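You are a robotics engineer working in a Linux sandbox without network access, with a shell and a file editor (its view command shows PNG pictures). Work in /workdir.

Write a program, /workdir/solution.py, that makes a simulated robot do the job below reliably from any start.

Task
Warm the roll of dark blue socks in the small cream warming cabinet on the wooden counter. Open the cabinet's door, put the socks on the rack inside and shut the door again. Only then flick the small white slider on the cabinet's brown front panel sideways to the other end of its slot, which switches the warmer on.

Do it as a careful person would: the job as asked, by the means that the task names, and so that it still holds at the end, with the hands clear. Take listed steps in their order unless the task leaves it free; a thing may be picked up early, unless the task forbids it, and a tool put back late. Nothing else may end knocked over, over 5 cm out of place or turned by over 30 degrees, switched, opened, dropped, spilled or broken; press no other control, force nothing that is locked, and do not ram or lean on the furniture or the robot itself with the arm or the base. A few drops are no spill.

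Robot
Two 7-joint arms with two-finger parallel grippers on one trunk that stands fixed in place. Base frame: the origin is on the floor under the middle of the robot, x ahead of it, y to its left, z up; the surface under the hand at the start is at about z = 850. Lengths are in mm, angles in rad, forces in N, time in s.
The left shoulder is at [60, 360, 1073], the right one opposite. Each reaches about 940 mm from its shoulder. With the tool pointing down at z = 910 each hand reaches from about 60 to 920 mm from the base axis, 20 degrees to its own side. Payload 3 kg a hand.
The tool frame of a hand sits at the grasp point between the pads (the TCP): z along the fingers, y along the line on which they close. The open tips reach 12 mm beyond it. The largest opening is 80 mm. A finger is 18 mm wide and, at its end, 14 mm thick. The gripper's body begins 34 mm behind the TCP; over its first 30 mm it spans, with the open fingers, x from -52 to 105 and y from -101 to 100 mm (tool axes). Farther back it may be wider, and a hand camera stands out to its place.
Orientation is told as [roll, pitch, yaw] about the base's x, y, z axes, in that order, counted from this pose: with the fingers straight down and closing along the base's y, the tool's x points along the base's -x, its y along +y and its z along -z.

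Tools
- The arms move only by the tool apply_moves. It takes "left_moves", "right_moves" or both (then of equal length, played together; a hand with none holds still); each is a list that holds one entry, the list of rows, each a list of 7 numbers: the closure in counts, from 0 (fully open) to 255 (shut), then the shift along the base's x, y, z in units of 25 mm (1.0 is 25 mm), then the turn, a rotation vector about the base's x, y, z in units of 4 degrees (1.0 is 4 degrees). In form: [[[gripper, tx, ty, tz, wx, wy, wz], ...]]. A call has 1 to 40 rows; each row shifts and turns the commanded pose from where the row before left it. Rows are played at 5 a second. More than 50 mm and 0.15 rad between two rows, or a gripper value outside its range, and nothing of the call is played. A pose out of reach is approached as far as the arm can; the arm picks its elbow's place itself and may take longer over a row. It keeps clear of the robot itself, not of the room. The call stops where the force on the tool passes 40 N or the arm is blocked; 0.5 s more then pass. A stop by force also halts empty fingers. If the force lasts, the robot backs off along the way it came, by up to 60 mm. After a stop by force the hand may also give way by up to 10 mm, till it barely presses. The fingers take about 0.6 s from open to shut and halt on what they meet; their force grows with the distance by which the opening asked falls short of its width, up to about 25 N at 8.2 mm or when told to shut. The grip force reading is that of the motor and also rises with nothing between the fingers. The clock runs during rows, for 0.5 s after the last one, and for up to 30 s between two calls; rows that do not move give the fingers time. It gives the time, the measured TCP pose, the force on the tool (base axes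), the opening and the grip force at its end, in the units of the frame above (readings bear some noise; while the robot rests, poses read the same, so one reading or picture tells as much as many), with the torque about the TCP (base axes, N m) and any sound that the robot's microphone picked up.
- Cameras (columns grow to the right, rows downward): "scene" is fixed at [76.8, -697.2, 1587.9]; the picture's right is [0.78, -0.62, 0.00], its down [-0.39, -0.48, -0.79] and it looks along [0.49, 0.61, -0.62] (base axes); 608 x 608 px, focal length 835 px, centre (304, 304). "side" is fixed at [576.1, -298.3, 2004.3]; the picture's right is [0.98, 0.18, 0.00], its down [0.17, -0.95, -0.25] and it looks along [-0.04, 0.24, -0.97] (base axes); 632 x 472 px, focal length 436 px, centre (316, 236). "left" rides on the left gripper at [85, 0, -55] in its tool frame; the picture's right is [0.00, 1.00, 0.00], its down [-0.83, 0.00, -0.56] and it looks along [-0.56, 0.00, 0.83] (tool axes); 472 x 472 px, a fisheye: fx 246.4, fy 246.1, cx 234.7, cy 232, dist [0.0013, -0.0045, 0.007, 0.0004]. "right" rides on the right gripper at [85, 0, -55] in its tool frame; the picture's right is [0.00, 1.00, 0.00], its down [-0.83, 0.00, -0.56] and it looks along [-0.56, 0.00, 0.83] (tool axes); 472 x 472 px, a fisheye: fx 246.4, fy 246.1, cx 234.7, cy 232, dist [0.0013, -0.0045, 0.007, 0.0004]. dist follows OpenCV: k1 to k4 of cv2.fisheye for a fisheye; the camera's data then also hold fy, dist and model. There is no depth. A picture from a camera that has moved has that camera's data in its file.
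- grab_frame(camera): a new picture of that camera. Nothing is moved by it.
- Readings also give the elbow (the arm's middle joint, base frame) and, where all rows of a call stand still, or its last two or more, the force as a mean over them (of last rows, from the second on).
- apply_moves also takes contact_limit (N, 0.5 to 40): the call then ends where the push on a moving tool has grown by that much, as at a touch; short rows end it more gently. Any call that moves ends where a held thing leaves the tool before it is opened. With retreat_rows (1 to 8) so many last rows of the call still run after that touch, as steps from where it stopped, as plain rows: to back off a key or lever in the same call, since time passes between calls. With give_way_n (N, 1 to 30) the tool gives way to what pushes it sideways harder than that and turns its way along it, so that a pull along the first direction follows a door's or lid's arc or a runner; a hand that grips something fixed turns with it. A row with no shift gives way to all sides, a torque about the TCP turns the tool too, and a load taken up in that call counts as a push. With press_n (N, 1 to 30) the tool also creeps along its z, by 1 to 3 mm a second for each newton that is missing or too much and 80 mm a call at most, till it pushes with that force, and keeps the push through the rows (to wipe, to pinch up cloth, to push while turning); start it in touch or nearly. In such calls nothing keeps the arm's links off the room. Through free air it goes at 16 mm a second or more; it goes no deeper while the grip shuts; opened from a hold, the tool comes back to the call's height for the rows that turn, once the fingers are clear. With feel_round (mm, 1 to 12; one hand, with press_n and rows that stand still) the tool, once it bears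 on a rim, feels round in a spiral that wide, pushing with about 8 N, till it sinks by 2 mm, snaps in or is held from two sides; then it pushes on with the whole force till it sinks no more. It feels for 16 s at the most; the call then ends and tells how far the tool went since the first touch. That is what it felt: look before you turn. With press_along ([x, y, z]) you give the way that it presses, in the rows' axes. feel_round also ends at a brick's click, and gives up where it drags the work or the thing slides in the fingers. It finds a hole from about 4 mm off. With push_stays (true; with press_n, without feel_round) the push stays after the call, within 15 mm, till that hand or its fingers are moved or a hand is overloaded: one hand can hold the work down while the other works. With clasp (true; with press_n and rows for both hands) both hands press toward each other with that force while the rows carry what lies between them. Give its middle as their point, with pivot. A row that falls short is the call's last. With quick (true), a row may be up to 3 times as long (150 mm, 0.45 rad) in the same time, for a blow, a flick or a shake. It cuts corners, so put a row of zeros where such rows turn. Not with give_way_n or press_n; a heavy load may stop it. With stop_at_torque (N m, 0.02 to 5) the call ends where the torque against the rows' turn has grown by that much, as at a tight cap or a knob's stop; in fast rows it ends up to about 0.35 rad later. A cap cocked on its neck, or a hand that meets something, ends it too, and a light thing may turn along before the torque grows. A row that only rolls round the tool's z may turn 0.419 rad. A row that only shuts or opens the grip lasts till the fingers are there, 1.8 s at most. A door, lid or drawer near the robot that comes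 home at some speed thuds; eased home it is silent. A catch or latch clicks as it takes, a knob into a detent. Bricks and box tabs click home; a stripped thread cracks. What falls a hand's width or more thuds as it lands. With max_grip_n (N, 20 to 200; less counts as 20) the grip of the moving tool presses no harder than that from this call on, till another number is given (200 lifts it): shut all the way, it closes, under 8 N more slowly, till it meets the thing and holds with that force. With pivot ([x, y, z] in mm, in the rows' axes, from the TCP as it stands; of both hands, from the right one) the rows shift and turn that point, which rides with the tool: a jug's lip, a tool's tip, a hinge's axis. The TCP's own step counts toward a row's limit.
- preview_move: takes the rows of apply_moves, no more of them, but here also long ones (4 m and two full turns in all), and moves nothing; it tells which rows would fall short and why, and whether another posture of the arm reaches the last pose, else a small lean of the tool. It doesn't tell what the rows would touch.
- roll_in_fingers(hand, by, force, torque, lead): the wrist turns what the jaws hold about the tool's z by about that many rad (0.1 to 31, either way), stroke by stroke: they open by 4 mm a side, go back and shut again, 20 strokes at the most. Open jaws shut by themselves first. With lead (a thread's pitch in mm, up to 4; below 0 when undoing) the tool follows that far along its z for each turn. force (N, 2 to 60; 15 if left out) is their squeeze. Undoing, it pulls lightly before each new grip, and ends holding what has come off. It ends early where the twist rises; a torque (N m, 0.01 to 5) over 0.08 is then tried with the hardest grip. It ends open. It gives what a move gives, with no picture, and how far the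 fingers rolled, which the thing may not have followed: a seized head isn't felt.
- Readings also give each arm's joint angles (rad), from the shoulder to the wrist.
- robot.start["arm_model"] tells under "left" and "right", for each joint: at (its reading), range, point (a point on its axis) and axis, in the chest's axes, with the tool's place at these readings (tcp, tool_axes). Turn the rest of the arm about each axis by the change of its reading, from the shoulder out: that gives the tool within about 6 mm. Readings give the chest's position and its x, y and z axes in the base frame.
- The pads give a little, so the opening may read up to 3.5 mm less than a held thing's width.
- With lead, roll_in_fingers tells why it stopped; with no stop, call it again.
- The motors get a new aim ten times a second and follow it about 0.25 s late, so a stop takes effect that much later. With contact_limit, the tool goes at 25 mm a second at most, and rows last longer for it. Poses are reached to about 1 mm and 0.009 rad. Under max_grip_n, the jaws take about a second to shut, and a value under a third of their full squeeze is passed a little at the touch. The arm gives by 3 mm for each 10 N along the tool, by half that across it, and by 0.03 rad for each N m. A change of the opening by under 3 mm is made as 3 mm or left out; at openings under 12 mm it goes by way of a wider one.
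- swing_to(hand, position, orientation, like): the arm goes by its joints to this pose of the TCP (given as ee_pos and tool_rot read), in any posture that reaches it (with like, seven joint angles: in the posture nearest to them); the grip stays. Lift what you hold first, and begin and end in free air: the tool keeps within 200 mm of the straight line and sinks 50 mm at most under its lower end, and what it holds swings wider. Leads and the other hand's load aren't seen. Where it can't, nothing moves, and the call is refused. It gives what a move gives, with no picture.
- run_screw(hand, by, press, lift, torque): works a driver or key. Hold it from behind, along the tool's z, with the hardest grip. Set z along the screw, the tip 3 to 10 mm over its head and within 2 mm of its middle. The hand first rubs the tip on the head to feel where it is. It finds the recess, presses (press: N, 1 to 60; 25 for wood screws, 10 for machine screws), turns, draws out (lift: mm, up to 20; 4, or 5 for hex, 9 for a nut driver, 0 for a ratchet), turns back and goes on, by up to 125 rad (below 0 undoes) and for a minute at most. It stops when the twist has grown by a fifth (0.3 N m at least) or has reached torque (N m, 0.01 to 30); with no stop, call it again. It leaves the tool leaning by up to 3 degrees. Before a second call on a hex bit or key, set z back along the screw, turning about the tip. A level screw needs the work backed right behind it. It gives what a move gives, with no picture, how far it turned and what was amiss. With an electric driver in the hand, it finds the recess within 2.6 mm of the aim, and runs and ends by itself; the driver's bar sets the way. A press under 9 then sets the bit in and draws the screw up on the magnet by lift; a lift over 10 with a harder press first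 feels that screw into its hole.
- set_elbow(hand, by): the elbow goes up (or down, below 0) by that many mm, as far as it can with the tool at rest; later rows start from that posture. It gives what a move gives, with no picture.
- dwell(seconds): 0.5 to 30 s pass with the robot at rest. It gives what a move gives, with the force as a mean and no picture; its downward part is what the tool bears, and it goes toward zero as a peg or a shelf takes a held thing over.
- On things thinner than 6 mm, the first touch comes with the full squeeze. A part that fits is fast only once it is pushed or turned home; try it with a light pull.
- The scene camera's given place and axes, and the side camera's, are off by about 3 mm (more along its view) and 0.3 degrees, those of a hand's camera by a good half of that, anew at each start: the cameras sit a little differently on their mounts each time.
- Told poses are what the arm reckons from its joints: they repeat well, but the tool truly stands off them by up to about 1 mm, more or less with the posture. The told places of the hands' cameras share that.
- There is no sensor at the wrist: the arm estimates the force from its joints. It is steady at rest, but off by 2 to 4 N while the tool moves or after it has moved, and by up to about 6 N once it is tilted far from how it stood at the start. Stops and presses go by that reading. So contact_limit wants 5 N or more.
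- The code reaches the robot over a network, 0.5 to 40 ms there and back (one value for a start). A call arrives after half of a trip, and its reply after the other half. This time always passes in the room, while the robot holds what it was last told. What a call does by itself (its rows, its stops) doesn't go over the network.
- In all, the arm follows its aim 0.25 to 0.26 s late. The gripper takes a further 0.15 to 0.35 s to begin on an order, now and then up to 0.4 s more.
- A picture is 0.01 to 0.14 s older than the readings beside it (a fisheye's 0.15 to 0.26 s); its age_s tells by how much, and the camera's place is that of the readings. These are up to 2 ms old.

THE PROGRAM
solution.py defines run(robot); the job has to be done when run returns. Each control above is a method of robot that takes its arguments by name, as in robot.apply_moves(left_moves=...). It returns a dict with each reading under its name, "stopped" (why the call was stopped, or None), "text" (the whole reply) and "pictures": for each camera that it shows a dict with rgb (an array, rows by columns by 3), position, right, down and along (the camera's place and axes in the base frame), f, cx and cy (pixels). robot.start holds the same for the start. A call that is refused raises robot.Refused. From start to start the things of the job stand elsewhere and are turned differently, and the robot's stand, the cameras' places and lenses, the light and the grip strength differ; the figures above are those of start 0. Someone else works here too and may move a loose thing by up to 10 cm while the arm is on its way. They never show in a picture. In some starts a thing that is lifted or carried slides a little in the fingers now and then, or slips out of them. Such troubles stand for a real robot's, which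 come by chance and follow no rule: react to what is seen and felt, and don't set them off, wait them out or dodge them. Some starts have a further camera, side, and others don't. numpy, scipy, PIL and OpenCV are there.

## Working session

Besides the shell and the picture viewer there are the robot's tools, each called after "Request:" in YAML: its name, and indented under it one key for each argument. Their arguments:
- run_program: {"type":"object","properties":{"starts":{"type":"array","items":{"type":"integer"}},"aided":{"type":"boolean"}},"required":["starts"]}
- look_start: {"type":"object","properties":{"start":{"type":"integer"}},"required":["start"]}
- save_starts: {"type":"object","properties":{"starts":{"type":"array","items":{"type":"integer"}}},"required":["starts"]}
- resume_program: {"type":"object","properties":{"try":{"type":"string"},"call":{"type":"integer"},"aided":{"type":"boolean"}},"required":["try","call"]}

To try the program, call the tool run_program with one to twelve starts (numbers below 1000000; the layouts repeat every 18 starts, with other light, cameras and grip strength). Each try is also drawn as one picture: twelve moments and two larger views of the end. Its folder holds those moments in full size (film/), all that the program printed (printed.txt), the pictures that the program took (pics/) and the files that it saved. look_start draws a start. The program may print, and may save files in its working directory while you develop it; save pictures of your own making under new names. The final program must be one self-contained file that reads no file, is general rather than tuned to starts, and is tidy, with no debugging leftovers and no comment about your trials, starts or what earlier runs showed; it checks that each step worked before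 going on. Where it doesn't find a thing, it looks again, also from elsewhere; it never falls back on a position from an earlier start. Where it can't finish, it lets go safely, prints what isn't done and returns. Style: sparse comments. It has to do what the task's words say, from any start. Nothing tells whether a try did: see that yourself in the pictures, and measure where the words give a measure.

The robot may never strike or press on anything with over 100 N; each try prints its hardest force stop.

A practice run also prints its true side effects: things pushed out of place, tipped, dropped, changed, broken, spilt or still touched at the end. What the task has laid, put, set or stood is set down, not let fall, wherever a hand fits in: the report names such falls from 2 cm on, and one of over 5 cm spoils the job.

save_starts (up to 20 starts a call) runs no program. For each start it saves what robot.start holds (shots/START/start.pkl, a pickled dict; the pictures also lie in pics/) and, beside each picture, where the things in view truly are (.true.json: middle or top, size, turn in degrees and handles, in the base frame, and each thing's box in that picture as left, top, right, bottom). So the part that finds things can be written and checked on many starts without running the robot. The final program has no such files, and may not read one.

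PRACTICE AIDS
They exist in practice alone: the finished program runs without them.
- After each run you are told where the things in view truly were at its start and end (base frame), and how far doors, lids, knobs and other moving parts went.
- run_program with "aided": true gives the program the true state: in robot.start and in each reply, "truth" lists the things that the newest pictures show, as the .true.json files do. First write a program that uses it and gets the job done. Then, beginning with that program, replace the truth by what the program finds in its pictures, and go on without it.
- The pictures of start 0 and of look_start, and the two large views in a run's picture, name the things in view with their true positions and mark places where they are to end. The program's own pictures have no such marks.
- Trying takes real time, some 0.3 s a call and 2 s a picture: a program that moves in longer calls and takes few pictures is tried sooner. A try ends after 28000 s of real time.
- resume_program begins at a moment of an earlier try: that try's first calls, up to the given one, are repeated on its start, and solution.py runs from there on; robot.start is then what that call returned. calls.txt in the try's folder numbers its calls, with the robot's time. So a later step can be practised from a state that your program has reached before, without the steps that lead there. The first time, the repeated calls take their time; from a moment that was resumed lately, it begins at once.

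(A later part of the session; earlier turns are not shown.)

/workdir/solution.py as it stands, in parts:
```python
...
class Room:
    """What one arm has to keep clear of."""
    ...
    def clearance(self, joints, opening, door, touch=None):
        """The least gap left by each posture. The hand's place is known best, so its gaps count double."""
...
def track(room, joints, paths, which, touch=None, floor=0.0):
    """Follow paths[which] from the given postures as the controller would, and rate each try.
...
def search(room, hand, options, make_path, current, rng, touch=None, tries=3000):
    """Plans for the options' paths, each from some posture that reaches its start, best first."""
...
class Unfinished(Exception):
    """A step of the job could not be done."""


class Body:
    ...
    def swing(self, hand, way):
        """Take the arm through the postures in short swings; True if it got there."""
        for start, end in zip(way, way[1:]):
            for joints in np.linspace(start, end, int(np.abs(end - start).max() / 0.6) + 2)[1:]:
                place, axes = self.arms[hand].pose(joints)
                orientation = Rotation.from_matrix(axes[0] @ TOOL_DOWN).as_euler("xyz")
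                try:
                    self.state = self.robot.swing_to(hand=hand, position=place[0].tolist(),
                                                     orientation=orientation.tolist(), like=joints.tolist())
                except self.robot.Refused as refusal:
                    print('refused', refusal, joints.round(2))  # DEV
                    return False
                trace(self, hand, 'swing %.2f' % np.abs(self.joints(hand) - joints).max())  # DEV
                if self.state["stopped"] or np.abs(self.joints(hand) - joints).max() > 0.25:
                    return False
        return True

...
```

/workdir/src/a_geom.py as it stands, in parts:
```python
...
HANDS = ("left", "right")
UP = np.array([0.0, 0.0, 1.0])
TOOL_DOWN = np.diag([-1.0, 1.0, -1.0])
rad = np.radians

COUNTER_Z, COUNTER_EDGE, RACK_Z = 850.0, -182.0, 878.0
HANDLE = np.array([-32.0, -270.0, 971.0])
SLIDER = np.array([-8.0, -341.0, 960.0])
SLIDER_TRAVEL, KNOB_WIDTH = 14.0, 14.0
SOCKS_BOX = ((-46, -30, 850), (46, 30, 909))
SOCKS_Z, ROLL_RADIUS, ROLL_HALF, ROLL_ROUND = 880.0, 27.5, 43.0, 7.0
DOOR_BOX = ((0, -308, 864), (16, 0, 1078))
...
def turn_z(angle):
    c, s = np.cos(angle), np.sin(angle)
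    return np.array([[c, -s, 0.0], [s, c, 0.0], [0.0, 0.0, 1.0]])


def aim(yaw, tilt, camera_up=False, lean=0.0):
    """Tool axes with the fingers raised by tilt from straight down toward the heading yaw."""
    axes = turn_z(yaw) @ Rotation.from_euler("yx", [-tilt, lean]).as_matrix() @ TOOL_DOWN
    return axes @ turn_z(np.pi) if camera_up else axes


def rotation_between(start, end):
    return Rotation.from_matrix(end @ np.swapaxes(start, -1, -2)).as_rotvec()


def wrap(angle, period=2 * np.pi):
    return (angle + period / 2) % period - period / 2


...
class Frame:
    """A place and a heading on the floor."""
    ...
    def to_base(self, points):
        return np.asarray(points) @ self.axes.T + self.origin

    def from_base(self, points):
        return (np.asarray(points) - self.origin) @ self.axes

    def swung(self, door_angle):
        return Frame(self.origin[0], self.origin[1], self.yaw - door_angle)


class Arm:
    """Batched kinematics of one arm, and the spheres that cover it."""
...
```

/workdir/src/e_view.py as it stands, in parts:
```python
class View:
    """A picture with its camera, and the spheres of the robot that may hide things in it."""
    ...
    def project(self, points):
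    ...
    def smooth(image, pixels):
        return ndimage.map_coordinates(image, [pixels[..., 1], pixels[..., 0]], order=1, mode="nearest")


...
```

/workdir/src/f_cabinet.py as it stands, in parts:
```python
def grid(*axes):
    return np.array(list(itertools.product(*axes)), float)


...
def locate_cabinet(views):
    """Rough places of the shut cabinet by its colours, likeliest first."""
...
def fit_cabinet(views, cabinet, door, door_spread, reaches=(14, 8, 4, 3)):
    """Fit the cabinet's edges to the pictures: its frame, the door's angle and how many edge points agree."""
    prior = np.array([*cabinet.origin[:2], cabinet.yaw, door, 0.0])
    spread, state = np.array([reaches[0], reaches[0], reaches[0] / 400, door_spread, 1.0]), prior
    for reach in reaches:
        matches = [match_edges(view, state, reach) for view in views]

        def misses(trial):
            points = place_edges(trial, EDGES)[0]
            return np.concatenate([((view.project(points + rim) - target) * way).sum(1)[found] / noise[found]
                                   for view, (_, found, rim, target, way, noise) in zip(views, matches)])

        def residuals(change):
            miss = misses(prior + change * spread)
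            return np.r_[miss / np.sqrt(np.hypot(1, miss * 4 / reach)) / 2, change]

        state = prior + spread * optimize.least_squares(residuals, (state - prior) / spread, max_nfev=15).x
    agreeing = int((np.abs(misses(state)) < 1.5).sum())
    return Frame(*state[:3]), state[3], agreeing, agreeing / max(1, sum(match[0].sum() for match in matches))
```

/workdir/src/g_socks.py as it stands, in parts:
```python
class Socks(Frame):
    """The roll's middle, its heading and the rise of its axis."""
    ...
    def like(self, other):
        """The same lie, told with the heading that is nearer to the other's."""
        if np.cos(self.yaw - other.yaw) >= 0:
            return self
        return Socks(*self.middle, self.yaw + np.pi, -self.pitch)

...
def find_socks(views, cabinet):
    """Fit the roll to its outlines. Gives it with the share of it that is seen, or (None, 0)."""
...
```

```bash
cd /workdir && cat > src/c_route.py <<'EOF'


def route(room, start, goal, opening, door, rng, margin, turns):
    """Postures that lead from start to goal by straight moves of the joints, or None."""
    ends = np.array([start, goal])
    end_gaps = room.clearance(ends, opening, door)

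    def free_share(a, b):
        line = np.linspace(a, b, int(np.abs(b - a).max() / 0.04) + 2)
        away = np.linalg.norm(line[:, None] - ends, axis=2)
        needed = np.minimum(margin, (end_gaps - 4 + 25 * away).min(1))
        blocked = np.flatnonzero(room.clearance(line, opening, door) < needed)
        return 1.0 if not len(blocked) else max(0, blocked[0] - 2) / (len(line) - 1)

    def grow(tree, target):
        near = tree[int(np.argmin([np.linalg.norm(node[-1] - target) for node in tree]))]
        share = free_share(near[-1], target)
        if share == 0:
            return None, False
        tree.append(near + [near[-1] + share * (target - near[-1])])
        return tree[-1], share == 1

    if free_share(start, goal) == 1:
        return [start, goal]
    trees, low, high = ([[start]], [[goal]]), room.arm.low + 0.15, room.arm.high - 0.15
    for turn in range(turns):
        side = turn % 2
        around = ends[side] + rng.uniform(0, 0.6) * (ends[1 - side] - ends[side])
        branch, _ = grow(trees[side], np.clip(rng.normal(around, 0.25 + turn / 600), low, high))
        other, joined = grow(trees[1 - side], branch[-1]) if branch else (None, False)
        if joined:
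            way = (branch + other[-2::-1])[::1 - 2 * side]
            short = [0]
            while short[-1] < len(way) - 1:
                short.append(next(k for k in range(len(way) - 1, short[-1], -1)
                                  if k == short[-1] + 1 or free_share(way[short[-1]], way[k]) == 1))
            return [way[k] for k in short]
    return None
EOF
cat > src/h_body.py <<'EOF'


class Body:
    """The robot's controls in terms of poses and postures."""

    def __init__(self, robot):
        self.robot, self.state = robot, robot.start
        self.arms = {hand: Arm(robot.start, hand) for hand in HANDS}
        self.closure = dict.fromkeys(HANDS, 0)
        self.commanded = {hand: self.pose(hand) for hand in HANDS}

    def pose(self, hand):
        axes = Rotation.from_euler("xyz", self.state[hand + "_tool_rot"]).as_matrix() @ TOOL_DOWN
        return np.array(self.state[hand + "_ee_pos"], float), axes

    def joints(self, hand):
        return np.array(self.state[hand + "_joint angles"], float)

    def force(self, hand):
        return np.array(self.state[hand + "_contact_force"], float)

    def opening(self, hand):
        return float(self.state[hand + "_opening"])

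    def spheres(self, hand):
        return self.arms[hand].spheres(self.joints(hand), self.opening(hand))

    def play(self, hand, rows, **options):
        self.state = self.robot.apply_moves(**{hand + "_moves": [np.array(rows, float).tolist()]}, **options)
        trace(self, hand, 'play%d' % len(rows))  # DEV
        if self.state["stopped"]:
            self.commanded[hand] = self.pose(hand)
        return not self.state["stopped"]

    def jaws(self, hand, opening):
        self.closure[hand] = round(255 * (1 - opening / 80))
        self.play(hand, [[self.closure[hand], 0, 0, 0, 0, 0, 0]] * 3)

    def move(self, hand, poses, stride=20.0, **options):
        """Go through the poses; True if the last one was reached without a stop."""
        place, axes = self.commanded[hand]
        rows, reached = [], []
        for next_place, next_axes, *_ in poses:
            shift, turn = next_place - place, rotation_between(axes, next_axes)
            count = int(max(np.linalg.norm(shift), 250 * np.linalg.norm(turn)) / stride) + 1
            rows += [[self.closure[hand], *(shift / count / 25), *(turn / count / rad(4))]] * count
            reached += [(place + share * shift, Rotation.from_rotvec(share * turn).as_matrix() @ axes)
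                        for share in np.arange(1, count + 1) / count]
            place, axes = next_place, next_axes
        for first in range(0, len(rows), 40):
            if not self.play(hand, rows[first:first + 40], **options):
                return False
            self.commanded[hand] = place, axes = reached[first:first + 40][-1]
            now, now_axes = self.pose(hand)
            if np.linalg.norm(now - place) > 14 or np.linalg.norm(rotation_between(now_axes, axes)) > 0.15:
                self.commanded[hand] = now, now_axes
                return False
        return True

    def shift(self, hand, by, **options):
        place, axes = self.commanded[hand]
        return self.move(hand, [(place + by, axes)], **options)

    def draw_back(self, hand, distance):
        return self.shift(hand, -distance * self.commanded[hand][1][:, 2])

    def swing(self, hand, way):
        """Take the arm through the postures in short swings; True if it got there."""
        for start, end in zip(way, way[1:]):
            for joints in np.linspace(start, end, int(np.abs(end - start).max() / 0.6) + 2)[1:]:
                place, axes = self.arms[hand].pose(joints)
                orientation = Rotation.from_matrix(axes[0] @ TOOL_DOWN).as_euler("xyz")
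                try:
                    self.state = self.robot.swing_to(hand=hand, position=place[0].tolist(),
                                                     orientation=orientation.tolist(), like=joints.tolist())
                except self.robot.Refused as refusal:
                    print('refused', refusal, joints.round(2))  # DEV
                    return False
                trace(self, hand, 'swing %.2f' % np.abs(self.joints(hand) - joints).max())  # DEV
                self.commanded[hand] = self.pose(hand)
                if self.state["stopped"] or np.abs(self.joints(hand) - joints).max() > 0.25:
                    return False
        return True

    def views(self, pictures):
        centres = np.concatenate([self.spheres(hand)[0] for hand in HANDS])
        radii = np.concatenate([self.arms[hand].radii for hand in HANDS])
        return [View(picture, centres, radii) for picture in pictures]

    def look(self, *cameras):
        """New views from these cameras, or from all."""
        self.state = self.robot.dwell(seconds=0.5)
        pictures = [self.robot.grab_frame(camera=camera)["pictures"][camera]
                    for camera in cameras or self.robot.start["pictures"]]
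        keep_look(self, cameras, pictures)  # DEV
        return self.views(pictures)
EOF
cat > src/d_paths.py <<'EOF'


def door_path(cabinet, start, end, option):
    """Come up to the handle, swing the door while the bar turns in the jaws, and draw back."""
    slant_from, slant_to, tilt, camera_up = option
    path = []
    for share in np.linspace(0, 1, 14):
        angle = start + share * (end - start)
        door = cabinet.swung(angle)
        axes = aim(door.yaw + rad(slant_from + share * (slant_to - slant_from)), rad(tilt), camera_up)
        path.append((door.to_base(HANDLE), axes, 12, angle))
    (first, first_axes, *_), (last, last_axes, *_) = path[0], path[-1]
    return ([(first - back * first_axes[:, 2], first_axes, 34, start) for back in (65, 30, 0)] + path[1:]
            + [(last - back * last_axes[:, 2], last_axes, 34, end) for back in (0, 25, 55)])


def door_grasps(start, end):
    slants = [(-20, -10, 0, 10, 20) if angle < rad(25) else range(-20, 61, 10) for angle in (start, end)]
    return list(itertools.product(*slants, (60, 72, 85), (False, True)))


# Parts of a path that moves the socks.
HOVER, ABOVE, GRASP, LIFTED, HALFWAY, OVER, DOWN = 0, 1, 3, 4, 13, 20, 21


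def carry(cabinet, door, socks, stops, back, axes):
    """Tool poses that take the roll, gripped back from its middle, through the stops.

    A stop is x, y, the height of the roll's foot over the counter, and its heading, in the cabinet frame.
    """
    stops, counts = np.array(stops, float), (1, 4, 5, 7, 1)
    line = [stops[0]] + [s for a, b, n in zip(stops, stops[1:], counts) for s in np.linspace(a, b, n + 1)[1:]]
    heading = turn_z(cabinet.yaw + stops[0, 3])
    along = socks.along @ heading
    grip = (socks.middle[2] - socks.foot + 3) * UP - back * along * np.sign(along[0]) * (abs(along[0]) > 0.5)
    turns = [turn_z(cabinet.yaw + stop[3]) for stop in line]
    return [(cabinet.to_base((x, y, COUNTER_Z + lift)) + turn @ grip, turn @ axes, 56, door)
            for (x, y, lift, _), turn in zip(line, turns)]


def approach(pose, way):
    return [(pose[0] + share * way, pose[1], 80, pose[3]) for share in (1, 0.6, 0.3, 0)]


def load_path(cabinet, door, socks, option):
    """Take the roll by one end with the hand low behind it, and lay it on the rack."""
    reverse, heading, mouth_y, rack_y, rack_x = option
    x, y, _ = cabinet.from_base(socks.middle)
    yaw, heading = wrap(socks.yaw - cabinet.yaw + np.pi * reverse), rad(heading)
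    on_rack = RACK_Z - COUNTER_Z
    high = on_rack + 12
    stops = [(x, y, socks.foot - COUNTER_Z, yaw), (x, y, high, yaw),
             (LANE, min(y, mouth_y), high, (yaw + heading) / 2), (LANE, mouth_y, high, heading),
             (rack_x, rack_y, high, heading), (rack_x, rack_y, on_rack, heading)]
    path = carry(cabinet, door, socks, stops, 26, aim(0, rad(52), True))
    out = [(place, axes, 80, door) for place, axes, *_ in (path[-1], *path[-2:-10:-1])]
    return approach(path[0], 55 * UP - 60 * path[0][1][:, 2]) + path[1:] + out


LOADS = list(itertools.product((0, 1), (-12, 0, 12, 24), (-160, -190, -220), (-140, -155), (100, 120)))


def shift_path(cabinet, door, socks, spot, option):
    """Take the roll from above and set it down on the spot (x, y, heading in the cabinet frame)."""
    reverse, half_turns, tilt, lean = option
    x, y, _ = cabinet.from_base(socks.middle)
    yaw, foot = wrap(socks.yaw - cabinet.yaw + np.pi * reverse), socks.foot - COUNTER_Z
    heading = yaw + wrap(spot[2] - yaw, np.pi)
    heading -= np.pi * half_turns * np.sign(heading - yaw)
    stops = [(x, y, foot, yaw), (x, y, foot + 15, yaw), (LANE, y, foot + 15, yaw + 0.2 * (heading - yaw)),
             (LANE, (y + spot[1]) / 2, 15, yaw + 0.6 * (heading - yaw)), (*spot[:2], 15, heading),
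             (*spot[:2], 0, heading)]
    path = carry(cabinet, door, socks, stops, 0.4 * tilt, aim(0, rad(tilt), lean=rad(lean)))
    return (approach(path[0], -120 * path[0][1][:, 2]) + path[1:]
            + approach(path[-1], -100 * path[-1][1][:, 2])[::-1])


SHIFTS = list(itertools.product((0, 1), (0, 1), (-20, 0, 20), (-15, 0, 15)))
STAGING_SPOTS = ((LANE, -260, rad(10)), (LANE, -190, 0.0), (LANE, -340, rad(35)), (LANE, -450, rad(70)))


def slider_path(cabinet, knob, goal, option):
    """Put the open fingers round the knob, push it sideways to the goal, and draw back."""
    slant, tilt, camera_up = option
    axes = aim(cabinet.yaw + rad(slant), rad(tilt), camera_up)
    reach = 12 * np.sin(rad(tilt)) + 9 * np.cos(rad(tilt)) + 30 * abs(np.sin(rad(slant)))
    start = np.array([-4 - reach, knob, SLIDER_Z + 4 * np.cos(rad(tilt))])
    end = start + (0, goal - knob + np.sign(goal - knob) * (30 - KNOB_WIDTH) / 2, 0)
    back = cabinet.axes.T @ axes[:, 2]
    stops = [start - 60 * back, start - 25 * back, start, end, end - 25 * back, end - 60 * back]
    return [(cabinet.to_base(stop), axes, 30, 0.0) for stop in stops]


FLICKS = list(itertools.product((-5, 0, 5), (62, 72, 80, 88), (False, True)))


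def lookout_path(cabinet, door, target, option):
    """A single pose whose hand camera is aimed at the target (cabinet frame)."""
    heading, dip, distance, camera_up = option
    axes = aim(cabinet.yaw + rad(heading), rad(90 - dip + (34 if camera_up else -34)), camera_up)
    eye = cabinet.to_base(target) - distance * axes @ HAND_CAMERA_ALONG
    return [(eye - axes @ HAND_CAMERA, axes, 80, door)]


LOOKOUTS = list(itertools.product((-30, 0, 30), (35, 55), (300, 400), (False, True)))
EOF
python3 - <<'EOF'
s=open('/workdir/src/a_geom.py').read()
s=s.replace("""SLIDER = np.array([-8.0, -341.0, 960.0])
SLIDER_TRAVEL, KNOB_WIDTH = 14.0, 14.0
SOCKS_BOX = ((-46, -30, 850), (46, 30, 909))
""","""SLIDER_ENDS, SLIDER_Z, KNOB_FRONT, KNOB_WIDTH = (-341.0, -355.0), 960.0, -16.0, 12.0
LANE = -92.0
SOCKS_BOX = ((-46, -30, 850), (46, 30, 909))
SOCKS_AREA = ((-140, -130, 850), (140, 130, 905))
""").replace("rad = np.radians\n","HAND_CAMERA, HAND_CAMERA_ALONG = np.array([85.0, 0.0, -55.0]), np.array([-0.56, 0.0, 0.83])\nrad = np.radians\n")
open('/workdir/src/a_geom.py','w').write(s)
EOF
cat >> src/f_cabinet.py <<'EOF'


def find_knob(view, cabinet):
    """Where along its slot the white knob stands, or None if it isn't seen."""
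    places = np.arange(SLIDER_ENDS[1] - 18, SLIDER_ENDS[0] + 18, 0.5)
    pixels = view.project(cabinet.to_base(grid([KNOB_FRONT], places, SLIDER_Z + np.arange(-3, 4, 2))))
    white = view.smooth(view.rgb[..., 2], pixels).reshape(len(places), -1).mean(1)
    window = ndimage.uniform_filter1d(white, int(2 * KNOB_WIDTH))
    labels, _ = ndimage.label(white > (window.max() + np.percentile(white, 30)) / 2)
    knob = places[labels == max(1, labels[np.argmax(window)])]
    if window.max() < 1.6 * np.percentile(white, 30) or not 0.6 < len(knob) / 2 / KNOB_WIDTH < 1.6:
        return None
    return knob.mean()
EOF
cat > src/i_job.py <<'EOF'


class Unfinished(Exception):
    """A step of the job could not be done."""


RESTS = np.array([(turn, lean, 0, elbow, 0, wrist, 0) for turn in (0.2, -0.25, -0.7, -1.15)
                  for lean, elbow, wrist in ((-0.5, 2.2, 1.4), (-0.9, 2.5, 1.5))])


def other(hand):
    return HANDS[hand == HANDS[0]]


class Job:
    def __init__(self, robot):
        self.body, self.rng = Body(robot), np.random.default_rng(0)
        self.cabinet, self.door, self.socks, self.loaded = None, 0.0, None, False

    # Planning and getting about

    def room(self, hand, alone=False, socks_box=SOCKS_BOX):
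        loose = [(self.socks, socks_box)] if self.socks and socks_box and not self.loaded else []
        other_arm = None if alone else self.body.spheres(other(hand))
        return Room(self.body.arms[hand], self.cabinet, other_arm, loose, hollow=self.door > 0.5)

    def choose(self, options, make_path, touch=None, tries=3000):
        """The best plan of the nearer hand, or of the other one if that does better; None if there is none."""
        target = np.mean([pose[0] for pose in make_path(options[0])], 0)
        best = None
        for hand in sorted(HANDS, key=lambda hand: np.linalg.norm(self.body.arms[hand].points[0] - target)):
            room = self.room(hand, True, None if touch == "socks" else SOCKS_BOX)
            plans = search(room, hand, options, make_path, self.body.joints(hand), self.rng, touch, tries)
            if plans and (best is None or plans[0].quality > best.quality + 0.05):
                best = plans[0]
            if best and best.quality > 0.65:
                break
        print('PLAN', touch, best and (best.hand, best.option, round(best.quality, 2), best.joints[0]))  # DEV
        return best

    def can_follow(self, hand, path, touch):
        room = self.room(hand, socks_box=None if touch == "socks" else SOCKS_BOX)
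        quality = track(room, self.body.joints(hand)[None], [path], np.zeros(1, int), touch)[1][0]
        print('FOLLOW', round(quality, 2))  # DEV
        return quality > 0

    def travel(self, hand, goal, socks_box=SOCKS_BOX):
        for margin, turns in ((80, 120), (50, 300), (30, 1200), (30, 1200)):
            way = route(self.room(hand, socks_box=socks_box), self.body.joints(hand), goal,
                        self.body.opening(hand), self.door, self.rng, margin, turns)
            print('ROUTE', hand, margin, way and len(way))  # DEV
            if way and self.body.swing(hand, way):
                return True
        return False

    def rest(self, hand, plan=None):
        """Take the arm to a resting posture, or leave it where it is if it is well out of the plan's way."""
        arm, now = self.body.arms[hand], self.body.joints(hand)
        postures, room = np.vstack([now, RESTS]), self.room(hand, alone=True)
        doors = {pose[3] for pose in plan.path} if plan else {self.door}
        gaps = np.min([room.clearance(postures, 80, door) for door in doors], 0)
        busy = self.body.arms[other(hand)]
        sweep = busy.spheres(plan.joints, 80) if plan else self.body.spheres(other(hand))
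        spheres = arm.spheres(postures, 80)
        apart = np.min([Room.apart(spheres, arm.radii, pose[None], busy.radii) for pose in sweep], 0)
        merit = np.minimum(2.5 * gaps, apart).clip(max=160) - 6 * np.linalg.norm(postures - now, axis=1)
        merit[0] -= 0 if plan else 1000
        print('REST', hand, merit.round())  # DEV
        return any(k == 0 or self.travel(hand, postures[k]) for k in np.argsort(-merit)[:3] if merit[k] > 10)

    def take_up(self, plan, socks_box=SOCKS_BOX):
        """Clear the way and bring the plan's hand to its first pose."""
        if plan is None or not self.rest(other(plan.hand), plan):
            return False
        if abs(self.body.opening(plan.hand) - plan.path[0][2]) > 3:
            self.body.jaws(plan.hand, plan.path[0][2])
        return self.travel(plan.hand, plan.joints[0], socks_box)

    def look_at(self, target):
        plan = self.choose(LOOKOUTS, lambda option: lookout_path(self.cabinet, self.door, target, option), tries=800)
        return self.body.look(plan.hand) if self.take_up(plan) else []

    # Finding things

    def survey(self):
        body = self.body
        views = body.views(body.robot.start["pictures"].values())
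        for shift, turn in (((-90, 0, 30), 0), ((0, 0, 0), 45), ((0, 0, 0), -90), (None, None)):
            fits = [fit_cabinet(views, frame, 0, 1e-4, (25, 14, 8, 4, 3)) for frame in locate_cabinet(views)]
            cabinet, _, agreeing, share = max(fits, key=lambda fit: fit[2])
            report(self, 'survey', cabinet, 0, agreeing, share)  # DEV
            if agreeing > 70 and share > 0.55:
                self.cabinet, self.socks = cabinet, find_socks(views, cabinet)[0]
                return
            if shift is None:
                raise Unfinished("the cabinet was not found")
            for hand in HANDS:
                place, axes = body.commanded[hand]
                body.move(hand, [(place + shift, turn_z(rad(turn)) @ axes)], contact_limit=10)
            views = body.look()

    def refit(self, views, door_spread=1e-4):
        """Correct the cabinet's place and the door's angle from new views; True if they bear it out."""
        cabinet, door, agreeing, share = fit_cabinet(views, self.cabinet, self.door, door_spread)
        report(self, 'refit', cabinet, door, agreeing, share)  # DEV
        if agreeing < 25 or share < 0.55:
            return False
        self.cabinet, self.door = cabinet, door
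        return True

    def see_socks(self, views, share_needed=0.6):
        socks, share = find_socks(views, self.cabinet)
        report_socks(self, socks, share)  # DEV
        if share < share_needed:
            return False
        self.socks = socks.like(self.socks) if self.socks else socks
        return True

    def seek_socks(self):
        if self.see_socks(self.body.look()):
            return
        targets = [self.cabinet.from_base(self.socks.middle)] if self.socks else []
        for target in targets + [(-30, -500, SOCKS_Z), (30, -150, SOCKS_Z), (-60, -330, SOCKS_Z), (0, -700, SOCKS_Z)]:
            if self.see_socks(self.look_at(target), 0.45):
                return
        raise Unfinished("the socks were not found")

    # The door

    def door_plan(self, ends):
        plans = []
        for end in ends:
            plan = self.choose(door_grasps(self.door, end),
                               lambda option: door_path(self.cabinet, self.door, end, option), "handle")
            if plan and plan.quality > 0.4:
                return plan
            plans += [plan] if plan else []
        return max(plans, key=lambda plan: plan.quality, default=None)

    def handle_angle(self, hand):
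        x, y, _ = self.cabinet.from_base(self.body.pose(hand)[0])
        return wrap(np.arctan2(HANDLE[1], HANDLE[0]) - np.arctan2(y, x))

    def swing_door(self, ends):
        """Swing the door by its handle to the first of these angles that an arm can reach."""
        body, plan = self.body, self.door_plan(ends)
        if not self.take_up(plan):
            return
        hand, end = plan.hand, plan.path[-1][3]
        if self.door < 0.1:
            self.refit(body.look(hand))
        path = door_path(self.cabinet, self.door, end, plan.option)
        if not self.can_follow(hand, path, "handle") or not body.move(hand, path[:1]):
            return
        if body.move(hand, path[1:3], contact_limit=10):
            body.jaws(hand, 0)
            if 6 < body.opening(hand) < 15:
                if end > 0:
                    _ = body.move(hand, path[3:4], stride=4) and body.move(hand, path[4:-3], contact_limit=20)
                elif body.move(hand, path[3:-4], contact_limit=15):
                    self.press_home(hand, path[-4])
                self.door = max(0.0, self.handle_angle(hand))
            body.jaws(hand, 34)
        body.draw_back(hand, 60)
        self.refit(body.look(hand), 0.02)

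    def press_home(self, hand, shut):
        inward = self.cabinet.axes[:, 0]
        for depth in (-8, -4, -2, 0, 2, 4):
            self.body.move(hand, [(shut[0] + depth * inward, shut[1])], stride=3, contact_limit=30)

    def open_door(self):
        for _ in range(4):
            self.swing_door(rad((90, 80, 72)))
            if self.door > rad(68):
                return
        raise Unfinished("the door could not be opened")

    def shut_door(self):
        for _ in range(4):
            self.swing_door([0.0])
            if self.door < rad(0.8):
                self.door = 0.0
                return
        raise Unfinished("the door could not be shut")

    # The socks

    def socks_inside(self):
        ends = self.cabinet.from_base(self.socks.middle + np.outer((-1, 1), ROLL_HALF * self.socks.along))
        return self.socks.foot > RACK_Z - 10 and ends[:, 0].min() > 48 and -295 < ends[:, 1].mean() < -10

    def socks_plan(self):
        """A plan to load the socks, or else to shift them to a spot from which that goes well, and its path maker."""
        def load_from(socks):
            return self.choose(LOADS, lambda option: load_path(self.cabinet, self.door, socks, option), "socks")

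        plan, make_path = load_from(self.socks), lambda option: load_path(self.cabinet, self.door, self.socks, option)
        best = (plan.quality if plan else 0, plan, make_path)
        for spot in STAGING_SPOTS:
            if best[0] > 0.45:
                break
            staged = Socks(*self.cabinet.to_base((*spot[:2], SOCKS_Z)), self.cabinet.yaw + spot[2])
            later = load_from(staged)
            if later and later.quality - 0.1 > best[0]:
                def make_path(option, spot=spot):
                    return shift_path(self.cabinet, self.door, self.socks, spot, option)
                plan = self.choose(SHIFTS, make_path, "socks")
                if plan and min(plan.quality, later.quality) - 0.1 > best[0]:
                    best = (min(plan.quality, later.quality) - 0.1, plan, make_path)
        return best[1:]

    def close_in(self, plan, make_path):
        """Bring the open fingers round the roll, looking again on the way. Gives the path as corrected."""
        body, hand = self.body, plan.hand
        for first, last, allowed in ((HOVER, ABOVE, 35), (ABOVE, GRASP, 15), (GRASP, GRASP, 12)):
            before = self.socks
            if (not self.see_socks(body.look(hand)) or np.linalg.norm(self.socks.middle - before.middle) > allowed
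                    or abs(wrap(self.socks.yaw - before.yaw)) > rad(allowed)):
                return None
            if first == GRASP:
                self.socks = before
                return make_path(plan.option)
            path = make_path(plan.option)
            if not (self.can_follow(hand, path[first:], "socks")
                    and body.move(hand, path[first:last + 1], contact_limit=8)):
                return None

    def holding(self, hand):
        return 20 < self.body.opening(hand) < 72

    def move_socks(self, plan, make_path):
        """Carry the roll along the plan's path. If anything goes amiss, set it down and draw back."""
        body, hand = self.body, plan.hand
        path = self.close_in(plan, make_path)
        if path:
            body.jaws(hand, 0)
            done = self.holding(hand) and body.move(hand, [path[LIFTED]], stride=10) and self.holding(hand)
            if done:
                body.look(hand)  # DEV
                done = body.move(hand, path[LIFTED + 1:HALFWAY + 1], stride=16) and self.holding(hand)
            if done:
                self.refit(body.look(hand))
                done = body.move(hand, path[HALFWAY + 1:OVER + 1], contact_limit=10) and self.holding(hand)
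            if done:
                body.look(hand)  # DEV
                body.move(hand, [path[DOWN]], stride=4, contact_limit=6)
                body.jaws(hand, 80)
                body.move(hand, path[DOWN + 2:], contact_limit=12)
                return
        self.give_up_socks(hand, plan)

    def give_up_socks(self, hand, plan):
        body = self.body
        place, axes = body.commanded[hand]
        x = self.cabinet.from_base(place)[0]
        if self.holding(hand):
            body.shift(hand, (SOCKS_Z + 3 - place[2]) * UP, stride=4, contact_limit=6)
        body.jaws(hand, 80)
        body.draw_back(hand, 60)
        body.shift(hand, 40 * UP, contact_limit=10)

    def load_socks(self):
        for _ in range(12):
            self.seek_socks()
            if self.socks_inside():
                self.loaded = True
                return
            plan, make_path = self.socks_plan()
            if self.take_up(plan, SOCKS_AREA):
                self.move_socks(plan, make_path)
        raise Unfinished("the socks could not be put on the rack")

    # The slider

    def switch_on(self):
        body = self.body
        knob, goal = SLIDER_ENDS
        plan = self.choose(FLICKS, lambda option: slider_path(self.cabinet, knob, goal, option), "slider", 1000)
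        if not self.take_up(plan):
            raise Unfinished("the slider is out of reach")
        hand = plan.hand
        views = body.look(hand)
        self.refit(views)
        print('KNOB', find_knob(views[0], self.cabinet))  # DEV
        path = slider_path(self.cabinet, knob, goal, plan.option)
        self.can_follow(hand, path, "slider")
        body.move(hand, path[:1])
        body.move(hand, path[1:3], contact_limit=8)
        body.look(hand)
        for k in range(13):
            body.shift(hand, self.cabinet.axes @ (0, -2, 0))
        body.shift(hand, self.cabinet.axes @ (0, 10, 0))
        body.draw_back(hand, 60)
        views = body.look(hand)
        self.refit(views)
        print('KNOB', find_knob(views[0], self.cabinet))  # DEV


def run(robot):
    job = Job(robot)
    steps = [("find the cabinet", job.survey), ("open the door", job.open_door),
             ("put the socks on the rack", job.load_socks), ("shut the door", job.shut_door),
             ("switch the warmer on", job.switch_on)]
    try:
        while steps:
            print('STEP', steps[0][0])  # DEV
            steps[0][1]()
            steps.pop(0)
        print("Done: the socks are on the rack, the door is shut and the warmer is on.")
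    except Unfinished as trouble:
        print(f"Stopped because {trouble}. Not done: {', '.join(name for name, _ in steps)}.")
    if job.cabinet:
        for hand in HANDS:
            job.rest(hand)
EOF
cat > src/dev.py <<'EOF'


import pickle, time
np.set_printoptions(precision=2, suppress=True, linewidth=200)
TRUTH = {}
def note_truth(L):
    TRUTH.update({t['name']: t for t in L.get('truth', [])})
def trace(b, h, what):
    L = b.state
    note_truth(L)
    tr = {t['name']: t for t in L.get('truth', [])}
    extra = ''
    if 'towel warmer door' in tr: extra += ' door %.1f' % tr['towel warmer door']['now']
    if 'towel warmer switch' in tr: extra += ' sw %.1f' % tr['towel warmer switch']['now']
    if 'rolled socks' in tr: extra += ' socks %s %s %s' % (tr['rolled socks']['centre'], tr['rolled socks'].get('yaw'), tr['rolled socks'].get('tilt'))
    odd = [l[:150] for l in L['text'].split('\n') if not l.startswith(('clock', 'left_', 'right_', 'chest', 'left joints', 'right joints', 'stops so far'))]
    print(' ', h[0], what, 't', L['clock'], L[h + '_ee_pos'], 'F', L[h + '_contact_force'], 'op', L[h + '_opening'], L[h + '_gripper_force'], extra, odd or '')
LOOKS = [0]
def keep_look(b, cameras, pictures):
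    note_truth(b.state)
    LOOKS[0] += 1
    print('LOOK', LOOKS[0], cameras, b.state['clock'])
    cams = cameras or list(b.robot.start['pictures'])
    centres = np.concatenate([b.spheres(hand)[0] for hand in HANDS])
    radii = np.concatenate([b.arms[hand].radii for hand in HANDS])
    pickle.dump(dict(pictures=dict(zip(cams, pictures)), centres=centres, radii=radii, truth=dict(TRUTH), poses={h: b.pose(h) for h in HANDS},
                     openings={h: b.opening(h) for h in HANDS}), open('look%02d.pkl' % LOOKS[0], 'wb'))
def truth_frame(T):
    if 'towel warmer door' not in T or 'towel warmer switch' not in T: return None
    d = T['towel warmer door']; s = T['towel warmer switch']
    v = np.array(s['handles'][0][:2]) - d['pivot'][:2]
    return Frame(d['pivot'][0], d['pivot'][1], wrap(np.arctan2(v[1], v[0]) - np.arctan2(-341 - s['now'], -9)))
def report(job, what, cabinet, door, agreeing, share):
    if not TRUTH: note_truth(job.body.robot.start)
    T = truth_frame(TRUTH); err = ''
    if T: err = 'err', (T.from_base(cabinet.to_base(HANDLE)) - HANDLE)[:2].round(1), round(np.degrees(wrap(cabinet.yaw - T.yaw)), 2), 'door', TRUTH['towel warmer door']['now']
    print('FIT', what, cabinet.origin[:2].round(1), round(np.degrees(cabinet.yaw), 2), 'door %.1f' % np.degrees(door), agreeing, round(share, 2), *err)
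def report_socks(job, s, share):
    t = TRUTH.get('rolled socks'); err = ''
    if s and t: err = 'err', (Frame(*t['centre'][:2], rad(t['yaw'])).from_base(s.middle) - (0, -4.5, t['centre'][2])).round(1), round(np.degrees(wrap(s.yaw - rad(t['yaw']), np.pi)))
    print('SOCKS', s and (job.cabinet.from_base(s.middle).round(), round(np.degrees(wrap(s.yaw - job.cabinet.yaw))), round(np.degrees(s.pitch))), round(share, 2), *err)
EOF
cat > build.py <<'EOF'
import sys, glob
final = len(sys.argv) > 1 and sys.argv[1] == 'final'
text = ''.join(open(f).read() for f in sorted(glob.glob('/workdir/src/[a-z]_*.py')))
if final:
    text = ''.join(l for l in text.splitlines(True) if not l.rstrip().endswith('# DEV')).replace(' as refusal', '')
else:
    text += open('/workdir/src/dev.py').read()
    if len(sys.argv) > 1: text += open(sys.argv[1]).read()
compile(text, 'solution.py', 'exec')
open('/workdir/solution.py', 'w').write(text)
print(len(text.splitlines()), 'lines')
EOF
python3 build.py
```

```text
1169 lines
```

Request:
run_program:
  starts: [0]
  aided: true

```text
start 0: the program ran to its end; ended at 244 s after 150 calls; force stops 0; side effects: none; picture: runs/007_start0/film.png
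truly, at the start (base frame, mm): towel warmer door middle [740.0, 84.0, 971.0], turned to 0.0 degrees (shut 0.0, open 105.0); rolled socks middle [643.0, -358.0, 880.0], turned 108.0 degrees; towel warmer switch middle [725.0, -103.0, 960.0], slid to 0.0 (shut 0.0, open 14.0); green hot towel middle [663.0, -513.0, 853.0], its own corners [[591.0, -424.0, 853.0], [575.0, -580.0, 853.0], [731.0, -599.0, 853.0], [747.0, -442.0, 853.0]], 100% lying open
truly, at the end (base frame, mm): towel warmer door middle [740.0, 84.0, 971.0], turned to 0.0 degrees (shut 0.0, open 105.0); towel warmer switch middle [725.0, -117.0, 960.0], slid to 14.0 (shut 0.0, open 14.0)
truly, parts that move: towel warmer door turns from 0 (shut) to 105 (open) degrees: 0 at the start, 0 to 89.9 on the way, 0 at the end; towel warmer switch slides from 0 (shut) to 14 (open) mm: 0 at the start, 0 to 14 on the way, 14 at the end; first linen door turns from 0 (shut) to 105 (open) degrees: 0 at the start, 0 to 0 on the way, 0 at the end
or 0.0 sw 0.6 socks [835.0, 103.0, 908.0] -157.0 0 
  r play1 t 225.2 [714.1, -115.4, 961.6] F [3.4, 3.4, 2.9] op 30.7 1.7  door 0.0 sw 3.2 socks [835.0, 103.0, 908.0] -157.0 0 
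  r play1 t 226.0 [714.4, -118.3, 961.5] F [2.1, 0.9, 3.0] op 30.4 0.9  door 0.0 sw 6.3 socks [835.0, 103.0, 908.0] -157.0 0 
  r play1 t 226.7 [714.6, -121.0, 961.8] F [1.9, 0.6, 3.0] op 30.4 0.6  door 0.0 sw 9.3 socks [835.0, 103.0, 908.0] -157.0 0 
  r play1 t 227.5 [715.2, -122.8, 961.9] F [2.3, -1.3, 4.2] op 30.1 0.0  door 0.0 sw 14.0 socks [835.0, 103.0, 908.0] -157.0 0 ['heard: click']
  r play1 t 228.2 [714.9, -124.7, 961.6] F [3.0, -1.8, 4.2] op 30.1 0.1  door 0.0 sw 14.0 socks [835.0, 103.0, 908.0] -157.0 0 
  r play1 t 229.0 [714.2, -126.1, 961.7] F [2.1, 0.9, 4.1] op 30.7 1.7  door 0.0 sw 14.0 socks [835.0, 103.0, 908.0] -157.0 0 
  r play1 t 229.7 [714.2, -126.4, 961.7] F [2.8, 3.7, 4.4] op 31.4 2.9  door 0.0 sw 14.0 socks [835.0, 103.0, 908.0] -157.0 0 
  r play1 t 230.5 [714.5, -119.5, 961.9] F [1.0, -3.6, 4.1] op 30.1 0.0  door 0.0 sw 14.0 socks [835.0, 103.0, 908.0] -157.0 0 
  r play4 t 231.8 [657.3, -118.7, 979.9] F [0.4, -1.3, 2.3] op 30.1 0.1  door 0.0 sw 14.0 socks [835.0, 103.0, 908.0] -157.0 0 
LOOK 20 ('right',) 232.9
FIT refit [734.8 239. ] -0.46 door -0.0 57 0.98 err [0.7 1.3] -0.46 door 0.0
KNOB -355.75
Done: the socks are on the rack, the door is shut and the warmer is on.
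REST left [-840.  157.   83.  160.   92.  157.  156.  155.  154.]
ROUTE left 80 2
  l swing 0.01 t 234.6 [456.0, 460.8, 1218.7] F [-0.4, -1.7, -0.6] op 33.9 0.0  door 0.0 sw 14.0 socks [835.0, 103.0, 908.0] -157.0 0 
REST right [-840.  144.   70.  144.   77.  143.  142.  142.  141.]
ROUTE right 80 4
  r swing 0.01 t 236.4 [659.4, -299.7, 1174.2] F [1.4, -3.9, 3.3] op 30.1 0.0  door 0.0 sw 14.0 socks [835.0, 103.0, 908.0] -157.0 0 
  r swing 0.17 t 237.6 [538.0, -470.2, 951.0] F [2.9, -2.7, 2.4] op 30.1 0.0  door 0.0 sw 14.0 socks [835.0, 103.0, 908.0] -157.0 0 
  r swing 0.01 t 239.3 [303.5, -550.5, 818.5] F [1.4, -2.0, 1.4] op 30.1 0.1  door 0.0 sw 14.0 socks [835.0, 103.0, 908.0] -157.0 0 
  r swing 0.01 t 240.8 [415.3, -522.5, 929.6] F [1.4, -3.5, 1.1] op 30.1 0.0  door 0.0 sw 14.0 socks [835.0, 103.0, 908.0] -157.0 0 
  r swing 0.01 t 242.3 [470.9, -426.2, 1059.8] F [2.9, 0.2, 0.6] op 30.1 0.1  door 0.0 sw 14.0 socks [835.0, 103.0, 908.0] -157.0 0 
  r swing 0.01 t 243.7 [460.3, -279.1, 1219.2] F [2.1, -0.3, 0.4] op 30.1 0.1  door 0.0 sw 14.0 socks [835.0, 103.0, 908.0] -157.0 0
```

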